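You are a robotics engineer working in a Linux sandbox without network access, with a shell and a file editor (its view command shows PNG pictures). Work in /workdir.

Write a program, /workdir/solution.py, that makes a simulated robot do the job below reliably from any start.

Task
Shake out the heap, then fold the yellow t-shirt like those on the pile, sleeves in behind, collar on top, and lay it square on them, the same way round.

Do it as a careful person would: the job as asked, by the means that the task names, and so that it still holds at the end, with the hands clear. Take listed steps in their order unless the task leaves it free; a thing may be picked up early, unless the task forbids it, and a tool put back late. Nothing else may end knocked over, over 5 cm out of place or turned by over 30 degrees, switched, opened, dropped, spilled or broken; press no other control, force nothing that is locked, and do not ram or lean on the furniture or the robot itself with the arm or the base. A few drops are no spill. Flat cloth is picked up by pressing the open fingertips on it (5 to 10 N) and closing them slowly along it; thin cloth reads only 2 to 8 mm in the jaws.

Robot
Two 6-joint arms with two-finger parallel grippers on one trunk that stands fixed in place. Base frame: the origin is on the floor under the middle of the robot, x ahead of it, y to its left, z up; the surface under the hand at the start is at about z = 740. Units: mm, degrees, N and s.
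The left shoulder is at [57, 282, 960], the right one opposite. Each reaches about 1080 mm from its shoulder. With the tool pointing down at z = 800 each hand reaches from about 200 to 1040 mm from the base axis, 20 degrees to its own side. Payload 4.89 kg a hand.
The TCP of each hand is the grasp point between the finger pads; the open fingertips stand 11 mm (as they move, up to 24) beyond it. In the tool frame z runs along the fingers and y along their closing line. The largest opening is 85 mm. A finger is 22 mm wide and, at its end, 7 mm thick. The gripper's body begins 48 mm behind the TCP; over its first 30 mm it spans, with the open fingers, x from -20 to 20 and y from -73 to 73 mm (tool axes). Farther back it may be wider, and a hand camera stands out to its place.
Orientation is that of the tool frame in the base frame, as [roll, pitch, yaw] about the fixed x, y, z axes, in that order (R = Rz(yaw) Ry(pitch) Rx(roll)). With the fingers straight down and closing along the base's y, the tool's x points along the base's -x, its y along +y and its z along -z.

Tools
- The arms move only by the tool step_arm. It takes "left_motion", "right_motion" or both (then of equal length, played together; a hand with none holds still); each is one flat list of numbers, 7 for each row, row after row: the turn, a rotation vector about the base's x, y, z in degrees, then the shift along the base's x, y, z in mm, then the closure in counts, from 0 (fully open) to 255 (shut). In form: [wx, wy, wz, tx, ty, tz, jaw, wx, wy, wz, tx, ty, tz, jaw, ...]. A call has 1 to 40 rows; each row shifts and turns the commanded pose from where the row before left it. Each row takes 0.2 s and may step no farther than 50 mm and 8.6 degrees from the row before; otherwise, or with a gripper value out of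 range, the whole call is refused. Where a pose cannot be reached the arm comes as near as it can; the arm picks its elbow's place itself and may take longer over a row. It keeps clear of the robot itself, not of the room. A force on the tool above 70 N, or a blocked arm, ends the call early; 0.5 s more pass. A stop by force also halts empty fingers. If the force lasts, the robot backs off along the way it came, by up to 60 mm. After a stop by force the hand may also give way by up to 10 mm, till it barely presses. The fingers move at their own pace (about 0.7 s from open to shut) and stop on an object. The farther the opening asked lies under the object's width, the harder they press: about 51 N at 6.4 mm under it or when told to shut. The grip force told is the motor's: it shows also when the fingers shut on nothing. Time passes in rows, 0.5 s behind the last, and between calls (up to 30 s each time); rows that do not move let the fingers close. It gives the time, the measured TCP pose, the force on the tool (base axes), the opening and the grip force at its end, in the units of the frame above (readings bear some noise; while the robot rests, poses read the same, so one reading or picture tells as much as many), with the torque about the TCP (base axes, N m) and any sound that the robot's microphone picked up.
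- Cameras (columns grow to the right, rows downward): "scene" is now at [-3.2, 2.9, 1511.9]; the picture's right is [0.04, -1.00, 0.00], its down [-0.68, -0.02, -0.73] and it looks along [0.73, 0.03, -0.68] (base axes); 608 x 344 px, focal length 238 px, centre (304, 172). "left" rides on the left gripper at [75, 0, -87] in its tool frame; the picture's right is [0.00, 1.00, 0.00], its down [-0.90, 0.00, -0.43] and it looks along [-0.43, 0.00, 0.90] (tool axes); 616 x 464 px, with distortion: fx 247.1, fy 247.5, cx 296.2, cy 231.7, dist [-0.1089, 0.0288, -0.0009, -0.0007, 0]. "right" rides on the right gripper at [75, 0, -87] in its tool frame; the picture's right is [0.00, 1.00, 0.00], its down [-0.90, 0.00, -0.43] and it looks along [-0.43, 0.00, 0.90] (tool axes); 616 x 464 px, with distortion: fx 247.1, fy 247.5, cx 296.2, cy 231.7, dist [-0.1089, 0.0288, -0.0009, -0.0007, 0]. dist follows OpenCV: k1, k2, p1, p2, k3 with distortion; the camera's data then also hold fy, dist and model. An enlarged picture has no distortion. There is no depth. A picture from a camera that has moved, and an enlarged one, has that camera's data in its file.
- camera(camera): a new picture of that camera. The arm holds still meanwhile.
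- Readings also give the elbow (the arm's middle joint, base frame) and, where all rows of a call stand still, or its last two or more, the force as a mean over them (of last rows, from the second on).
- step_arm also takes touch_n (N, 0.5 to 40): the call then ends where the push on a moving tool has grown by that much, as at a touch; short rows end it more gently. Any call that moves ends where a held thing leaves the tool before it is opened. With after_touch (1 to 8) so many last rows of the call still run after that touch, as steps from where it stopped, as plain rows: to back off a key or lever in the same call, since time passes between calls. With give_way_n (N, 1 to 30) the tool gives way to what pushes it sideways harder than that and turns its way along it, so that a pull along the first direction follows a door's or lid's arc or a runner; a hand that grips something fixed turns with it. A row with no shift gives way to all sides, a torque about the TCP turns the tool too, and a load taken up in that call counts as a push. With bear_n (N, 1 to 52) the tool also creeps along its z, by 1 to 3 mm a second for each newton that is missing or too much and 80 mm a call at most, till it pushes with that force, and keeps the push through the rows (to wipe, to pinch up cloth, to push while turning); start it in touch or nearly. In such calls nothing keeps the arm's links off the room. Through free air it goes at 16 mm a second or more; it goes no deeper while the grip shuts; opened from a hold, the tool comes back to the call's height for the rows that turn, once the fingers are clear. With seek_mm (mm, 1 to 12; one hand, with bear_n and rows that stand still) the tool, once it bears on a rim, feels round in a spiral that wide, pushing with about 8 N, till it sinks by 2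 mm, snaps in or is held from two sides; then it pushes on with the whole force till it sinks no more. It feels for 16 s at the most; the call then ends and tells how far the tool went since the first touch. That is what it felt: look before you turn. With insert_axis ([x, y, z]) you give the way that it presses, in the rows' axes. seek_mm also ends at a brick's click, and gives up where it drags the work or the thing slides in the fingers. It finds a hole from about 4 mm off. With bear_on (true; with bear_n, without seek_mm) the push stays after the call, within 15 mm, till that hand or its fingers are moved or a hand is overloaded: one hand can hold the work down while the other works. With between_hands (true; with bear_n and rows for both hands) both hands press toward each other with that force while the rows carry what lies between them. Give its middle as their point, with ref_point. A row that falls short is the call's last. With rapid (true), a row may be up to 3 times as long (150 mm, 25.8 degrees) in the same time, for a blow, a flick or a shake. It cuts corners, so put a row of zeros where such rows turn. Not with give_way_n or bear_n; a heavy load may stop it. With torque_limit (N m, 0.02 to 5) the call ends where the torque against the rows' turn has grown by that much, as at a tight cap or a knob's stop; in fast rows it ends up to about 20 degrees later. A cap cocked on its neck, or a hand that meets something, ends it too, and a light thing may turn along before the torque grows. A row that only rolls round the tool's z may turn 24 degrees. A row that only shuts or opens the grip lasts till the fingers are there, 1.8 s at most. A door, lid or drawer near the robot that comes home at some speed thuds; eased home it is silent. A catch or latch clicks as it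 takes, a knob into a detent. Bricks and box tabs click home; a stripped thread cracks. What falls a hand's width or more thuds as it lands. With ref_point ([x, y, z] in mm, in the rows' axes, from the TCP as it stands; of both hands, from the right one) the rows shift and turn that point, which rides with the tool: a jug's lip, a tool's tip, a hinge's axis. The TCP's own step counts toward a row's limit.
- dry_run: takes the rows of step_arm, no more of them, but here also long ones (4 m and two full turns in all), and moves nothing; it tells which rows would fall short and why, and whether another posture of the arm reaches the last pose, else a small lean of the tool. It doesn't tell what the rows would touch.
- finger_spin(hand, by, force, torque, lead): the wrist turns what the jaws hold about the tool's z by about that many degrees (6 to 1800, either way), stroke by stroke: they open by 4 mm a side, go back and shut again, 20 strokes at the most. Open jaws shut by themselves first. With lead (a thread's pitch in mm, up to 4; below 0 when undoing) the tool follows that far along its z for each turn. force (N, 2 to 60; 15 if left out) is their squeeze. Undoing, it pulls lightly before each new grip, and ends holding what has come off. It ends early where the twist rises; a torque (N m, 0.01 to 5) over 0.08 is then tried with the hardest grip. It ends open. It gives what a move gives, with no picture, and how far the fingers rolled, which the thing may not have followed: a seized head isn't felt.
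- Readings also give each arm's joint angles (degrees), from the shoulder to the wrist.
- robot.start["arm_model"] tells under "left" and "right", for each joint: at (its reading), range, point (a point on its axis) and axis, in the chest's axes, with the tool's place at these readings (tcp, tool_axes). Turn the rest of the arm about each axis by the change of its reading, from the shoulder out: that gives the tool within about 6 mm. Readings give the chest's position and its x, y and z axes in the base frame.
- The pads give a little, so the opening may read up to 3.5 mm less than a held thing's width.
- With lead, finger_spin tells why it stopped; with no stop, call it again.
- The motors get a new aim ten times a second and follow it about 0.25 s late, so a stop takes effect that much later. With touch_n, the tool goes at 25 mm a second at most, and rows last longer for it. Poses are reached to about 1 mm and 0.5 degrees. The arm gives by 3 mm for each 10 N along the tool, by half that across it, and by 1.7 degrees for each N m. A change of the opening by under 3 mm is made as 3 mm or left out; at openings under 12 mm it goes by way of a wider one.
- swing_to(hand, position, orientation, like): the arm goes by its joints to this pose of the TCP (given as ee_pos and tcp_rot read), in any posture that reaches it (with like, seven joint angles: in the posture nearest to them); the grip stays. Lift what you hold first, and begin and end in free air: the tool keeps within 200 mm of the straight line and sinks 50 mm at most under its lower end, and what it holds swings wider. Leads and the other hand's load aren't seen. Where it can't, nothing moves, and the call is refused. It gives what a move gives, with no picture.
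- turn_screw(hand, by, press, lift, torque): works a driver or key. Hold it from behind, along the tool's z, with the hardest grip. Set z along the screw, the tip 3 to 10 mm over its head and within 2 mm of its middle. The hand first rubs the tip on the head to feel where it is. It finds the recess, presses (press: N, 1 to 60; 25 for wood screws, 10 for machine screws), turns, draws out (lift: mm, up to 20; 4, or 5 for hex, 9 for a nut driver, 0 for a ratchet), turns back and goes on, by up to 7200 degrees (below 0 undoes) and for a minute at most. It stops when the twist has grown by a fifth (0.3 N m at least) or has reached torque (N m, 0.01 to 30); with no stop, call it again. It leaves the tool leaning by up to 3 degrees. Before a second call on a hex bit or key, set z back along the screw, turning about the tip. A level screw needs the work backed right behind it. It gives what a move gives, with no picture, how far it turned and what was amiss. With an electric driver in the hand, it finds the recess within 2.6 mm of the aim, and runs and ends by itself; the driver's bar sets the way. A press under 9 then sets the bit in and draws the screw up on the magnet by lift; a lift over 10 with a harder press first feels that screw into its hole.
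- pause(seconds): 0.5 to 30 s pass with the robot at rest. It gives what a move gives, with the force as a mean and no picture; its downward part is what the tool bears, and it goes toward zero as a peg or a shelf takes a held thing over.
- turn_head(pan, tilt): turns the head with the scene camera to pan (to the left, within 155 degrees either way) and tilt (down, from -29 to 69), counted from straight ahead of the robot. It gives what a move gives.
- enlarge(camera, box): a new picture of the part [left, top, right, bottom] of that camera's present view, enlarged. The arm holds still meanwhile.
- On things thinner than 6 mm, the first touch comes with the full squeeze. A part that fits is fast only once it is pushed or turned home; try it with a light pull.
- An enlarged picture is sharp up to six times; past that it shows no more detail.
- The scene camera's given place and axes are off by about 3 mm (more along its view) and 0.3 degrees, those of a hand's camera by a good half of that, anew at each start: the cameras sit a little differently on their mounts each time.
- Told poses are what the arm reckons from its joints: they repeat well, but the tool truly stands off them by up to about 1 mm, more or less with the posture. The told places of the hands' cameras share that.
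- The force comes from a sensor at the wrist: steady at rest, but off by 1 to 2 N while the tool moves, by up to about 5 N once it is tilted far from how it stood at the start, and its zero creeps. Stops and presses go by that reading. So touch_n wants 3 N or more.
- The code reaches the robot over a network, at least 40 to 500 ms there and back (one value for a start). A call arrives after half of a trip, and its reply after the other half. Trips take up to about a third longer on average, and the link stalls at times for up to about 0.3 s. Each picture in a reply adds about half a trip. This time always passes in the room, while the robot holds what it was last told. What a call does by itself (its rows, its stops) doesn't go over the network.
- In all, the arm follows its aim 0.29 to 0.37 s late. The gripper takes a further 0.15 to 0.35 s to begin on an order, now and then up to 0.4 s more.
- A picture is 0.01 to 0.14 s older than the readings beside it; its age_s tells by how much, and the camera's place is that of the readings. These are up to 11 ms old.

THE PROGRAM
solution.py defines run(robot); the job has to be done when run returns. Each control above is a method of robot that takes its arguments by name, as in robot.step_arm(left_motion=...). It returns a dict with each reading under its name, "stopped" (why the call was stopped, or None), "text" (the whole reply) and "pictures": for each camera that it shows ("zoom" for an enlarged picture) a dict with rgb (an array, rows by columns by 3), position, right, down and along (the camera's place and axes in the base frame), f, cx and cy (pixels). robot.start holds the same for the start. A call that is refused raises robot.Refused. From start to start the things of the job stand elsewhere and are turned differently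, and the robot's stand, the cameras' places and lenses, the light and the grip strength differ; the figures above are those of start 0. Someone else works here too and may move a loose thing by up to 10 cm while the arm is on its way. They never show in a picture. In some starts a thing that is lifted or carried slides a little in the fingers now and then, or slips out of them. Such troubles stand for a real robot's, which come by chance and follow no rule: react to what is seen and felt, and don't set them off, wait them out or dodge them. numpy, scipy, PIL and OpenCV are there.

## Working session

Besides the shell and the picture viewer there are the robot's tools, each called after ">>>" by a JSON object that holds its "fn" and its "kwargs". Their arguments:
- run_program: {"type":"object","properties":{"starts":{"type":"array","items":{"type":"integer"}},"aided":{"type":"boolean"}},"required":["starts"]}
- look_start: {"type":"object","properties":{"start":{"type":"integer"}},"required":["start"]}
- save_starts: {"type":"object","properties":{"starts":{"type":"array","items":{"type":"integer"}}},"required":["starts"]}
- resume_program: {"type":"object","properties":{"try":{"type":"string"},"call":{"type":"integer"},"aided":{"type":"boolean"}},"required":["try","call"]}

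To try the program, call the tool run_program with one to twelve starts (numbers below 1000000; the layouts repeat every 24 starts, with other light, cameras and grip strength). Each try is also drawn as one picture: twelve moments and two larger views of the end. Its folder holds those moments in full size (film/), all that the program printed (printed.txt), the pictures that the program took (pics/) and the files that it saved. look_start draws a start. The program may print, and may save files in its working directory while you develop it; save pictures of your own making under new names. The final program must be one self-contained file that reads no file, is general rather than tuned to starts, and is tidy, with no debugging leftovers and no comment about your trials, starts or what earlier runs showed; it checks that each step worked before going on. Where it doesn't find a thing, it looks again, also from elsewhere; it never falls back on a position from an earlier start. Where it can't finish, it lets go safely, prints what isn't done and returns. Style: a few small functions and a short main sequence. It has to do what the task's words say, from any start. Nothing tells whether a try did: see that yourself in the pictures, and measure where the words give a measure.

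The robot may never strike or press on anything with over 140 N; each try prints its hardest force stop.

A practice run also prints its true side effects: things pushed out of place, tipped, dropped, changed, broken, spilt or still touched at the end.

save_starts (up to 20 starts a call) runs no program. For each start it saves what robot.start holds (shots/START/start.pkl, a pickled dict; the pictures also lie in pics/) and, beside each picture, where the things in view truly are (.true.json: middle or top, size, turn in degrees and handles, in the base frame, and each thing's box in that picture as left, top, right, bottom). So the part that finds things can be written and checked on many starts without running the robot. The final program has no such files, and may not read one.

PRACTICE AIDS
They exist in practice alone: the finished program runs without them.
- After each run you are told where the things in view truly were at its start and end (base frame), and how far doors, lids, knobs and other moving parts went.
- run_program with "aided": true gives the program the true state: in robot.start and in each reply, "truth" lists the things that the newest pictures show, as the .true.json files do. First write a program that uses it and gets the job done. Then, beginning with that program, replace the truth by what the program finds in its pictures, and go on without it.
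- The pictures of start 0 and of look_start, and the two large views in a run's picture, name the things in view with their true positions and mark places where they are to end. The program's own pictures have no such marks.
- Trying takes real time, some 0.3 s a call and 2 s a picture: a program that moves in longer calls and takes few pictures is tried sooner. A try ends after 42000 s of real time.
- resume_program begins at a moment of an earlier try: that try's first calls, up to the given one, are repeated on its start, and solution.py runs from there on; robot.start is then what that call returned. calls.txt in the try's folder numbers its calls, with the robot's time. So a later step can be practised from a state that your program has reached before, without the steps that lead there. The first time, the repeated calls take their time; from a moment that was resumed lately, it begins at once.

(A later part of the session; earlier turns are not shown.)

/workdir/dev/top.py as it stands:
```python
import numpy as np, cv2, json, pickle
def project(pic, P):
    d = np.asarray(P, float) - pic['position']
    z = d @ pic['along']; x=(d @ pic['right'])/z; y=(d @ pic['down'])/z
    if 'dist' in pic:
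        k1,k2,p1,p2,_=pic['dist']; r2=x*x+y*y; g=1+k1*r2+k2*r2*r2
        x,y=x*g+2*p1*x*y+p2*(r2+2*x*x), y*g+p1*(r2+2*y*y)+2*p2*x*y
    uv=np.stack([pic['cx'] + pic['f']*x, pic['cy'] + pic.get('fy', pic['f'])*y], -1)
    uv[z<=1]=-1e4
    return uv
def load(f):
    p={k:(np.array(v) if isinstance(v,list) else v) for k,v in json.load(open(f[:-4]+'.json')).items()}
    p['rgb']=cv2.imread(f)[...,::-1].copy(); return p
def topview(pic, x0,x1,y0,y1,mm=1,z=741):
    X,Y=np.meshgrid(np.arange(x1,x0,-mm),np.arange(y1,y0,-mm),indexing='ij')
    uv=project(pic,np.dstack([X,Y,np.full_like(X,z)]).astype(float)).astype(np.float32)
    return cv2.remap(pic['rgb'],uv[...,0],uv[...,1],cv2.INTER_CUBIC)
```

```bash
cd /workdir; sed -n 300,375p dev/main.py; for s in 46 29 44 40 27 34; do echo == $s; grep -E "SLABS|pile |push" runs/015_start$s/log.txt | cut -c1-220; done
```

```text
            end = points[along > along.max() - depth] @ left_of(heading(angle))
            return len(end) * CELL ** 2 / (depth * (np.ptp(end) + CELL))

        angle = max(around + np.arange(-30, 31, 2), key=fill)
        self.points, self.fill, self.axis = points, fill(angle), heading(angle)
        for _ in range(2):
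            stations = (points @ self.axis).max() - np.linspace(25, depth, 8)
            slope = np.polyfit(stations, [np.mean(self.sides(at - 4, at + 4)) for at in stations], 1)[0]
            self.axis = heading(angle_of(self.axis) + np.clip(np.degrees(slope), -3, 3))
        along = points @ self.axis
        self.left = left_of(self.axis)
        self.near, self.far = along.min(), np.percentile(along[along > along.max() - depth], 98) + depth * 0.02
        sides = self.sides(self.far - depth, self.far - 20)
        self.length, self.width, self.middle = self.far - self.near, np.ptp(sides) / 0.98, np.mean(sides)
        self.span = np.ptp(self.sides(self.near, self.far))

    def sides(self, start, end):
        """How far the outline reaches to the right and to the left between two stations of the axis."""
        along = self.points @ self.axis
        band = self.points[(along > start) & (along < end)] @ left_of(self.axis)
        return np.percentile(band, [1, 99]) if len(band) else vec(0, 0)

    def at(self, along, aside, middle=None):
        return self.axis * along + self.left * (aside + (self.middle if middle is None else middle))

    def fits(self, **limits):
        return self.fill > 0.85 and all(low < getattr(self, name) < high for name, (low, high) in limits.items())


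class Pile:
    """The top shirt of the pile; its axis points to the collar, where the outline is notched."""

    def __init__(self, picture, height=40, error=(0, 0)):
        points = GRID[main_patch(View(picture, height - 3, error).green & (GRID[..., 0] < 1120))]
        if len(points) * CELL ** 2 < 20000:
            raise Trouble('the pile is not in view')
        centre, size, angle = cv2.minAreaRect(points.astype(np.float32))
        self.centre, self.height, self.length, self.width = vec(*centre), height, max(size), min(size)
        axis = heading(angle + (90 if size[1] > size[0] else 0))
        axis *= np.sign(axis[0])
        far, near = (np.sum(sign * (points - centre) @ axis > self.length / 2 - 22) for sign in (1, -1))
        self.axis = -axis if near < 0.8 * far else axis
        self.lane = max(0, self.centre[1] + 325)  # the y along which the shirt is folded, clear of the pile


def find(bot, what):
    """Apply `what` to a picture of the whole table; where it fails, turn the head and look again."""
    for pan in (-20, 20, 0):
        with suppress(Trouble):
            return what(bot.enlarge((340, -680), (1040, 520)))
        bot.turn_head(pan)
    return what(bot.enlarge((200, -750), (1150, 750)))


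def shirt_box(picture):
    points = View(picture).points
    if len(points) * CELL ** 2 < 12000:
        raise Trouble('the shirt is not in view')
    return points.min(0) - 70, points.max(0) + 70


def look(bot):
    """An enlarged view of the shirt."""
    return View(bot.enlarge(*find(bot, shirt_box)), error=bot.scene_error)


def from_above(bot, pile):
    bot.move({'right': aim(pile.centre + vec(0, 30), 300, 90, (0, 0))}, step=RAPID)
    return bot.picture('right')


def measure_pile(bot):
    """Feel the pile's height with the right hand, then take its pose from above."""
    pile = find(bot, Pile)
    bot.move({'right': aim(pile.centre, 200, 90, (0, 0), 0)}, {'right': aim(z=85)}, step=RAPID)
    bot.move({'right': aim(z=5)}, step=5, touch_n=3)
== 46
   pile [ 912.4 -232.7] ang -10.6 221x179 h 40.0
   pile [ 923.3 -241.3] ang -9.8 217x179 h 39.6
SLABS start [] expected [923, -241]
push[6] t=25.3 w=224 | r [962, -373, 39, -100, -1, -5, 85] lean[-1, -5] d[0.3, -0.0, -0.7] F[0.2, -0.1, -0.1] gap 85.3 gf 0.0
push[9] t=27.9 w=231 | r [963, -373, -6, -100, -1, -5, 85] lean[-1, -5] d[0.4, -0.3, 0.8] F[0.2, -0.4, 0.0] gap 85.3 gf 0.1
push[13] t=31.2 w=244 | r [883, -130, -5, -100, -1, -5, 85] lean[-1, -5] d[-0.1, -0.1, 0.2] F[1.2, -0.5, -0.2] gap 85.3 gf 0.4
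push[8] t=33.9 w=251 | r [430, -470, 260, 0, 0, 0, 85] lean[0, 0] d[-0.1, 1.4, -0.6] F[0.3, 0.1, -0.1] gap 85.3 gf 0.1
SLABS pushed [] expected [840, -16]
   pile [840.1  -7.9] ang -16.5 225x184 h 40.0
   pile [851.2 -16.1] ang -15.5 214x180 h 42.2
push[8] t=48.5 w=296 | r [817, 122, 42, -105, -5, -19, 85] lean[11, -7] d[0.0, -0.3, 0.7] F[0.3, 0.2, 0.7] gap 85.3 gf 0.0
push[10] t=51.5 w=303 | r [817, 121, -3, -105, -5, -19, 85] lean[11, -8] d[0.4, -0.6, 1.7] F[1.1, -0.1, 1.2] gap 85.3 gf 0.0  !! stopped in row 10 (right hand): the force on the tool changed by as much as was asked; the 
push[13] t=54.9 w=315 | r [885, -121, -1, -105, 11, -8, 85] lean[11, -8] d[0.1, -0.2, 1.0] F[0.1, 2.6, 2.3] gap 85.3 gf 0.2
push[8] t=57.5 w=322 | r [430, -470, 260, 0, 0, 0, 85] lean[0, 0] d[0.2, -0.0, -1.6] F[0.4, 0.4, -0.3] gap 85.3 gf 0.0
SLABS pushed [] expected [923, -241]
== 29
   pile [ 845.8 -226.3] ang 13.2 218x178 h 40.0
   pile [ 857.  -231.2] ang 12.5 215x178 h 40.8
SLABS start [] expected [857, -231]
push[6] t=32.9 w=244 | r [943, -338, 39, -77, 1, -5, 85] lean[1, -5] d[-1.2, -0.5, 1.2] F[0.4, -0.3, -0.2] gap 85.0 gf 0.0
push[10] t=36.6 w=251 | r [942, -339, -6, -77, 1, -5, 85] lean[1, -5] d[0.3, 0.2, -0.7] F[0.3, 0.1, 0.3] gap 85.0 gf 0.0
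push[13] t=40.1 w=268 | r [777, -144, -7, -77, 1, -5, 85] lean[1, -5] d[-0.7, -0.2, -0.1] F[0.1, -0.1, 0.1] gap 85.0 gf 0.1
push[8] t=42.7 w=274 | r [430, -470, 260, 0, 0, 0, 85] lean[0, 0] d[0.1, 0.6, -0.4] F[-0.3, 0.3, 0.6] gap 85.0 gf 0.0
SLABS pushed [] expected [695, -54]
   pile [693.7 -45.2] ang 7.3 219x176 h 40.0
   pile [703.5 -49.3] ang 7.4 215x178 h 41.1
push[6] t=58.7 w=319 | r [621, 64, 42, -83, 3, -20, 85] lean[2, -19] d[1.0, -0.2, 1.1] F[-0.7, -0.6, -0.4] gap 85.0 gf 0.1
push[10] t=61.6 w=325 | r [622, 64, -3, -83, 3, -20, 85] lean[3, -20] d[0.8, -0.2, 0.4] F[-0.3, -0.2, -0.1] gap 85.0 gf 0.1
push[13] t=65.1 w=341 | r [777, -136, -3, -83, 3, -20, 85] lean[2, -20] d[-0.4, -0.0, 1.9] F[-2.7, 2.7, 5.5] gap 85.4 gf 0.5
push[8] t=67.7 w=348 | r [430, -470, 260, 0, 0, 0, 85] lean[0, 1] d[-0.6, -0.1, -2.3] F[-0.4, 0.0, 0.2] gap 85.0 gf 0.0
SLABS pushed [] expected [857, -231]
== 44
   pile [ 907.2 -331.7] ang 7.8 219x177 h 40.0
   pile [ 912.  -331.4] ang 7.3 214x177 h 42.4
SLABS start [] expected [912, -331]
push[7] t=30.9 w=255 | r [1052, -314, 39, 7, 0, 0, 85] lean[19, 2] d[-0.1, -0.3, 0.0] F[1.6, -0.3, 1.8] gap 85.1 gf 0.0
push[10] t=34.0 w=265 | r [1052, -314, -6, 7, 0, 0, 85] lean[20, 2] d[0.4, -0.1, 4.8] F[0.9, 0.0, 1.1] gap 85.1 gf 0.0  !! stopped in row 10 (right hand): the force on the tool changed by as much as was asked; the comman
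push[8] t=36.5 w=277 | r [905, -332, -1, 7, 20, 2, 85] lean[20, 2] d[-0.4, -0.3, 1.0] F[2.2, 0.2, 2.8] gap 85.1 gf 0.6
push[8] t=39.1 w=285 | r [430, -470, 260, 0, 0, 0, 85] lean[0, 0] d[0.4, 0.5, -0.4] F[-0.1, 0.4, -0.2] gap 85.1 gf 0.1
SLABS pushed [([765.0, -353.0, 771.0], -82.0)] expected [783, -348]
push[5] t=41.5 w=291 | r [799, -469, 39, -83, 1, -5, 85] lean[0, -4] d[0.3, -0.4, -0.7] F[0.3, -0.3, -0.3] gap 85.1 gf 0.0
push[9] t=44.1 w=297 | r [799, -470, -6, -83, 1, -5, 85] lean[1, -5] d[-0.1, 0.3, 0.3] F[0.6, 0.0, 0.0] gap 85.1 gf 0.0
push[11] t=47.2 w=310 | r [771, -253, -6, -83, 1, -5, 85] lean[1, -5] d[-0.2, -0.8, 0.9] F[0.4, -1.1, -0.1] gap 85.1 gf 0.2
push[7] t=49.7 w=315 | r [430, -470, 260, 0, 0, 0, 85] lean[0, 0] d[0.6, 1.1, -0.9] F[0.3, 0.1, 0.3] gap 85.1 gf 0.0
SLABS pushed [] expected [758, -149]
   pile [ 729.6 -152.2] ang 10.8 224x177 h 40.0
   pile [ 735.9 -152. ] ang 10.8 214x178 h 42.3
push[6] t=62.9 w=354 | r [713, -31, 42, -79, 4, -20, 85] lean[3, -20] d[-0.9, -0.4, 1.3] F[0.9, -0.3, 0.2] gap 85.1 gf 0.0
push[10] t=66.6 w=360 | r [712, -31, -3, -79, 4, -20, 85] lean[4, -19] d[-0.1, 0.0, -0.5] F[0.8, -1.0, 0.0] gap 85.1 gf 0.1
push[12] t=69.8 w=372 | r [756, -254, -4, -79, 4, -20, 85] lean[4, -20] d[-0.0, -1.1, -0.5] F[0.5, 0.0, 0.3] gap 85.1 gf 0.0
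push[7] t=72.4 w=378 | r [430, -470, 260, 0, 0, 0, 85] lean[0, 0] d[0.4, 1.1, -0.2] F[0.4, 0.2, 0.1] gap 85.1 gf 0.0
SLABS pushed [([774.0, -345.0, 771.0], -81.0)] expected [775, -358]
push[4] t=74.6 w=383 | r [637, -384, 42, 11, 20, 4, 85] lean[19, 4] d[-0.3, -0.3, 0.0] F[1.0, 0.2, 1.5] gap 85.1 gf 0.0
push[10] t=77.4 w=388 | r [636, -384, -3, 11, 20, 4, 85] lean[20, 4] d[0.0, -0.1, 0.3] F[0.7, -0.1, 1.5] gap 85.1 gf 0.0
push[8] t=79.9 w=397 | r [791, -355, -3, 11, 20, 4, 85] lean[19, 4] d[0.2, -0.4, 2.3] F[-2.7, -1.0, 6.1] gap 85.9 gf 2.8
push[7] t=82.2 w=402 | r [430, -470, 260, 0, 0, 0, 85] lean[1, 0] d[-0.1, 0.8, -2.8] F[-0.3, -0.5, -0.3] gap 85.1 gf 0.1
SLABS pushed [] expected [912, -331]
== 40
   pile [ 861. -232.] ang 0.0 222x176 h 40.0
   pile [ 869. -240.] ang -0.0 214x176 h 41.7
SLABS start [] expected [869, -240]
push[7] t=25.5 w=215 | r [1010, -240, 39, 0, 0, 0, 85] lean[12, 2] d[-0.6, 0.2, 1.0] F[-0.4, 0.4, 0.1] gap 85.1 gf 0.1
push[10] t=28.3 w=222 | r [1009, -240, -6, 0, 0, 0, 85] lean[12, 3] d[0.1, -1.1, -1.2] F[-0.5, 0.3, 0.2] gap 85.1 gf 0.0
push[8] t=30.6 w=233 | r [862, -240, -7, 0, 0, 0, 85] lean[0, 0] d[-0.1, 0.1, 0.5] F[0.9, -0.3, -0.2] gap 85.1 gf 0.1
push[8] t=33.1 w=240 | r [430, -470, 260, 0, 0, 0, 85] lean[0, 0] d[0.5, 0.7, -0.3] F[0.4, -0.1, 0.4] gap 85.1 gf 0.1
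SLABS pushed [] expected [739, -240]
push[5] t=35.0 w=245 | r [739, -362, 39, -90, 0, -5, 85] lean[0, -5] d[-0.3, -0.1, 0.6] F[0.0, -0.6, 0.0] gap 85.1 gf 0.1
push[10] t=37.7 w=251 | r [739, -362, -6, -90, 0, -5, 85] lean[0, -5] d[-0.3, -0.7, -0.8] F[0.6, 0.0, -0.3] gap 85.1 gf 0.1
push[11] t=40.6 w=266 | r [739, -144, -7, -90, 0, -5, 85] lean[0, -5] d[0.1, -0.0, -0.3] F[0.7, -1.1, 0.4] gap 85.1 gf 0.3
push[7] t=42.9 w=272 | r [430, -470, 260, 0, 0, 0, 85] lean[0, 0] d[0.5, -0.3, 0.0] F[0.0, -0.2, -0.3] gap 85.1 gf 0.0
SLABS pushed [] expected [739, -40]
   pile [726.8 -34.3] ang 2.3 219x176 h 40.0
   pile [731.4 -38.2] ang 2.4 214x179 h 39.1
push[7] t=56.8 w=314 | r [726, 85, 42, -88, 1, -20, 85] lean[1, -20] d[-0.5, -0.3, 1.1] F[0.0, -0.4, 0.6] gap 85.1 gf 0.0
push[10] t=59.5 w=320 | r [726, 85, -3, -88, 1, -20, 85] lean[1, -20] d[0.9, -0.7, -0.7] F[0.2, -0.4, -0.6] gap 85.1 gf 0.0
push[12] t=62.6 w=332 | r [736, -140, -4, -88, 1, -20, 85] lean[1, -20] d[0.5, 0.8, 0.1] F[0.0, 1.2, -0.2] gap 85.1 gf 0.5
push[7] t=64.9 w=337 | r [430, -470, 260, 0, 0, 0, 85] lean[1, 0] d[-0.5, 0.7, 0.0] F[-0.4, -0.6, -0.3] gap 85.1 gf 0.0
SLABS pushed [] expected [740, -245]
push[4] t=66.5 w=342 | r [599, -251, 42, 2, 20, 1, 85] lean[19, 0] d[-0.0, -0.8, 0.8] F[0.3, 0.7, -0.2] gap 85.1 gf 0.1
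push[10] t=69.3 w=347 | r [599, -252, -3, 2, 20, 1, 85] lean[20, 1] d[-0.1, -0.1, -0.9] F[-0.3, 0.3, -0.2] gap 85.1 gf 0.0
push[8] t=71.6 w=355 | r [746, -245, -4, 2, 20, 1, 85] lean[20, 1] d[0.1, 0.1, 0.5] F[-1.1, 0.8, 0.9] gap 85.1 gf 0.0
push[7] t=74.0 w=361 | r [430, -470, 260, 0, 0, 0, 85] lean[0, 0] d[0.6, 0.1, -0.7] F[-0.1, 0.2, -0.4] gap 85.1 gf 0.0
SLABS pushed [] expected [869, -240]
== 27
   pile [ 697.  -467.3] ang 1.2 216x179 h 40.0
   pile [ 710.6 -466.9] ang 1.2 213x176 h 41.2
SLABS start [([711.0, -467.0, 771.0], -89.0), ([721.0, -463.0, 750.0], -92.0)] expected [711, -467]
push[5] t=32.7 w=255 | r [741, -588, 39, -89, 0, -5, 85] lean[0, -5] d[-0.3, -0.4, 0.7] F[0.5, 0.1, -0.2] gap 85.1 gf 0.2
push[10] t=36.0 w=265 | r [741, -589, -6, -89, 0, -5, 85] lean[1, -5] d[0.1, 0.2, -0.6] F[-0.2, 0.0, 0.1] gap 85.1 gf 0.0
push[14] t=39.9 w=281 | r [674, -340, -7, -89, 0, -5, 85] lean[0, -5] d[-0.5, -0.9, -0.1] F[-0.3, -0.9, 0.1] gap 85.1 gf 0.2
push[7] t=42.5 w=289 | r [430, -470, 260, 0, 0, 0, 85] lean[0, 0] d[0.2, 0.4, -0.1] F[0.2, 0.3, 0.1] gap 85.1 gf 0.1
SLABS pushed [([647.0, -234.0, 771.0], -86.0), ([662.0, -235.0, 750.0], -87.0)] expected [644, -236]
   pile [ 632.1 -237.4] ang 4.8 221x176 h 40.0
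   pile [ 646.2 -235.2] ang 4.8 213x177 h 40.3
push[5] t=57.2 w=332 | r [616, -115, 42, -85, 2, -20, 85] lean[1, -20] d[-0.1, 0.5, 0.8] F[1.1, -0.1, 0.6] gap 85.1 gf 0.1
push[10] t=60.4 w=339 | r [616, -114, -3, -85, 2, -20, 85] lean[2, -20] d[0.6, -0.7, -0.7] F[0.9, -0.9, 0.4] gap 85.1 gf 0.0
push[14] t=64.3 w=353 | r [682, -364, -4, -85, 2, -20, 85] lean[2, -20] d[-0.4, 1.0, 0.2] F[1.1, 0.3, 0.5] gap 85.1 gf 0.1
push[7] t=66.9 w=359 | r [430, -470, 260, 0, 0, 0, 85] lean[0, 0] d[1.0, 0.1, -0.1] F[0.6, 0.1, 0.3] gap 85.1 gf 0.0
SLABS pushed [([703.0, -455.0, 771.0], -87.0), ([718.0, -458.0, 750.0], -88.0)] expected [711, -467]
== 34
   pile [ 585.4 -568.2] ang -1.2 219x176 h 40.0
   pile [ 600.  -563.9] ang -1.7 217x179 h 40.8
SLABS start [([598.0, -563.0, 771.0], -92.0), ([608.0, -562.0, 750.0], -95.0)] expected [600, -564]
push[5] t=30.9 w=290 | r [596, -688, 39, -92, 0, -5, 85] lean[0, -5] d[0.5, -1.0, -0.3] F[-0.2, 0.0, -0.2] gap 85.2 gf 0.0
push[9] t=33.6 w=296 | r [597, -689, -6, -92, 0, -5, 85] lean[0, -5] d[0.1, 0.7, 0.2] F[-0.1, -0.2, 0.1] gap 85.2 gf 0.0
push[13] t=37.0 w=309 | r [604, -430, -6, -92, 0, -5, 85] lean[-1, -5] d[-0.5, -0.2, 0.1] F[-0.1, -0.9, -0.4] gap 85.2 gf 0.0
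push[7] t=39.5 w=315 | r [430, -470, 260, 0, 0, 0, 85] lean[0, 0] d[-0.0, -0.6, -0.2] F[0.3, 0.1, -0.3] gap 85.2 gf 0.0
SLABS pushed [([601.0, -322.0, 771.0], -89.0), ([611.0, -327.0, 750.0], -91.0)] expected [607, -324]
   pile [ 589. -327.] ang -0.0 218x174 h 40.0
   pile [ 602. -323.] ang -0.0 216x178 h 41.6
push[5] t=52.7 w=353 | r [603, -200, 42, -90, 0, -20, 85] lean[0, -20] d[0.2, 0.4, 0.4] F[-0.3, -0.2, -0.6] gap 85.2 gf 0.0
push[10] t=55.6 w=358 | r [603, -200, -3, -90, 0, -20, 85] lean[0, -20] d[0.1, -0.5, 0.2] F[0.0, -0.1, -0.1] gap 85.2 gf 0.1
push[14] t=59.2 w=373 | r [601, -459, -3, -90, 0, -20, 85] lean[1, -20] d[-0.9, 1.3, 3.3] F[0.6, 5.2, 7.3] gap 85.9 gf 0.6
push[7] t=61.5 w=378 | r [430, -470, 260, 0, 0, 0, 85] lean[0, -1] d[-0.3, -0.5, -3.3] F[-0.1, -0.4, 0.4] gap 85.2 gf 0.1
SLABS pushed [([592.0, -553.0, 771.0], -91.0), ([607.0, -552.0, 750.0], -90.0)] expected [600, -564]
```

```bash
cd /workdir; cat dev/mock.py; cat dev/kin.py; cat dev/ends.py; cat dev/mk.py; ls runs/015_start46 runs/015_start46/film runs/015_start46/pics
```

```text
"""Kinematic stand-in: checks row limits and reach, replays canned pictures/truth."""
import sys, pickle, numpy as np
sys.path.insert(0,'/workdir/dev')
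from kin import ik
from scipy.spatial.transform import Rotation as Rot
class Refused(Exception): pass
class Mock:
    Refused = Refused
    def __init__(s, start):
        s.start = pickle.load(open(f'/workdir/shots/{start}/start.pkl','rb')); s.t=0; s.calls=0
        s.P={h:(np.array(s.start[h+'_ee_pos']),Rot.from_euler('xyz',s.start[h+'_tcp_rot'],degrees=True)) for h in('left','right')}
        s.gap={'left':85,'right':85}; s.verbose=True; s.j6={'left':0,'right':0}
    def reply(s, stopped=None):
        r=dict(s.start); r.update(time=round(s.t,1),stopped=stopped,pictures={},text='head pan, tilt')
        for h,(p,R) in s.P.items():
            r[h+'_ee_pos']=p.round(1).tolist(); r[h+'_tcp_rot']=R.as_euler('xyz',degrees=True).tolist(); r[h+'_finger_gap']=max(3.,s.gap[h])
        return r
    def step_arm(s,left_motion=None,right_motion=None,**kw):
        s.calls+=1; M={h:np.array(m).reshape(-1,7) for h,m in(('left',left_motion),('right',right_motion)) if m is not None}
        n={len(m) for m in M.values()}; assert len(n)==1, n; n=n.pop(); assert 1<=n<=40
        k=3 if kw.get('rapid') else 1; worst={}; stopped=None
        for i in range(n):
            for h,m in M.items():
                r=m[i]
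                if np.linalg.norm(r[:3])>8.6*k or np.linalg.norm(r[3:6])>50*k or not 0<=r[6]<=255: raise Refused(f'row {i} {h} {r}')
                p,R=s.P[h]; s.P[h]=p,R=p+r[3:6],Rot.from_rotvec(r[:3],degrees=True)*R; s.gap[h]=85*(1-r[6]/255)
                mg,j,_=ik(h,p,R)
                if mg<0 or abs(j['j6'])>172 or abs(j['j6']-s.j6[h])>100 or j['j5']>168 or j['j5']<12 or j['el']>150: worst[h]=(i,p.round(),round(mg),{a:round(b) for a,b in (j or {}).items()})
                if j: s.j6[h]=j['j6']
            s.t+=0.2; s.moved()
            if kw.get('touch_n') and s.touched(i,n): stopped='touch'; break
        s.t+=0.8
        if worst and s.verbose: print('  REACH call',s.calls,worst)
        return s.reply(stopped)
    def moved(s): pass
    def touched(s,i,n): return i>=n//2
    def dry_run(s,**k): return {'text':'dry'}
import numpy as np
from scipy.spatial.transform import Rotation as Rot
def ik(hand, p, R):
    """returns reach margin (mm, >0 ok), joints (approx), key points"""
    s = 1 if hand=='left' else -1
    M = R.as_matrix(); z = M[:,2]
    base = np.array([60, 420*s, 960.])
    W = np.asarray(p,float) - 242*z
    d = W[:2]-base[:2]; r = np.linalg.norm(d)
    if r < 140: return -999, None, None
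    ang = np.arctan2(d[1], d[0]) + s*np.arcsin(134/r)
    f = np.array([np.cos(ang), np.sin(ang), 0]); n = np.array([-f[1], f[0], 0])
    a5 = np.cross(z, n); k = np.linalg.norm(a5)
    a5 = a5/max(k,1e-6)
    W1 = W - 100*a5
    u, v = (W1-base)@f, W1[2]-960
    D = np.hypot(u, v)
    c = np.clip((D*D-425**2-392**2)/(2*425*392), -1, 1); el = np.arccos(c)
    sh = np.arctan2(v,u) + np.arctan2(392*np.sin(el), 425+392*np.cos(el))
    E = base + 425*(np.cos(sh)*f + np.sin(sh)*np.array([0,0,1.]))
    j5 = np.degrees(np.arccos(np.clip(-s*z@n,-1,1)))
    j6 = np.degrees(np.arctan2(M[:,1]@a5, -M[:,0]@a5))*-s
    return 816-D, dict(j1=-s*np.degrees(ang), sh=90-np.degrees(sh), el=np.degrees(el), j5=j5, j6=j6), dict(E=E, W1=W1, W=W, n=n*s, tcp=np.asarray(p,float), z=z, x=M[:,0], y=M[:,1])
if __name__=='__main__':
    D=Rot.from_euler('xyz',[180,0,180],degrees=True)
    for h,p in [('left',[615.3,271.9,1043.1]),('right',[529.8,-183,1099]),('left',[801,50,765.7]),('left',[707.3,51.6,1233.6])]:
        print(ik(h,p,D)[:2])
    print(ik('left',[753.2,63.8,983.6],Rot.from_euler('xyz',[-179.9,-23.9,179.8],degrees=True))[:2])
import sys,glob,re,json,subprocess,os
# ends.py TRY : last overhead picture of each start, top-down around the pile
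t=sys.argv[1]; A=[]
for d in sorted(glob.glob(f'runs/{t}_start*'),key=lambda d:int(d.split('start')[1])):
    s=int(d.split('start')[1]); T=json.load(open(f'shots/{s%24}/pics/000_scene.true.json'))['things']
    g=([x for x in T if 'green' in x['name']] or [dict(centre=[700,-300])])[0]['centre']
    A.append(f"{sorted(glob.glob(d+'/pics/*_right.png'))[int(sys.argv[2]) if len(sys.argv)>2 else -1]},{g[0]},{g[1]}")
subprocess.run(['python3','dev/td.py','dev/s.png','3','150','1.5','795']+A)
import sys, os; sys.path[:0]=['/workdir','/workdir/dev']; cwd=os.getcwd(); os.chdir('/tmp')
from solution import *
from top import load
os.chdir(cwd)
T=[]
for f in sys.argv[2:]:
    pic=load(f); v=View(pic,rows=None if 'zoom' in f else 250); im=pic['rgb'][...,::-1].copy()
    edge=v.cloth&~ndi.binary_erosion(v.cloth)
    for u,w in project(pic,np.c_[GRID[edge],np.full(edge.sum(),743)]).astype(int): cv2.circle(im,(int(u),int(w)),0,(255,0,0),1)
    for p,d in v.corners():
        u,w=project(pic,[*p,743]).astype(int); cv2.circle(im,(int(u),int(w)),5,(0,0,255),1)
    T.append(cv2.resize(im,(616,464)))
while len(T)%3: T.append(T[0]*0)
cv2.imwrite(sys.argv[1],np.vstack([np.hstack(T[i:i+3]) for i in range(0,len(T),3)]))
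runs/015_start46:
calls.txt
film
film.png
log.txt
pics
printed.txt
solution.py

runs/015_start46/film:
00_0s.png
01_6s.png
02_11s.png
03_19s.png
04_25s.png
05_31s.png
06_31s.png
07_37s.png
08_43s.png
09_49s.png
10_55s.png
11_58s.png

runs/015_start46/pics:
000_left.json
000_left.png
000_right.json
000_right.png
000_scene.json
000_scene.png
002_zoom.json
002_zoom.png
003_zoom.json
003_zoom.png
005_left.json
005_left.png
013_zoom.json
013_zoom.png
019_right.json
019_right.png
021_zoom.json
021_zoom.png
028_zoom.json
028_zoom.png
029_zoom.json
029_zoom.png
036_right.json
036_right.png
044_zoom.json
044_zoom.png
```

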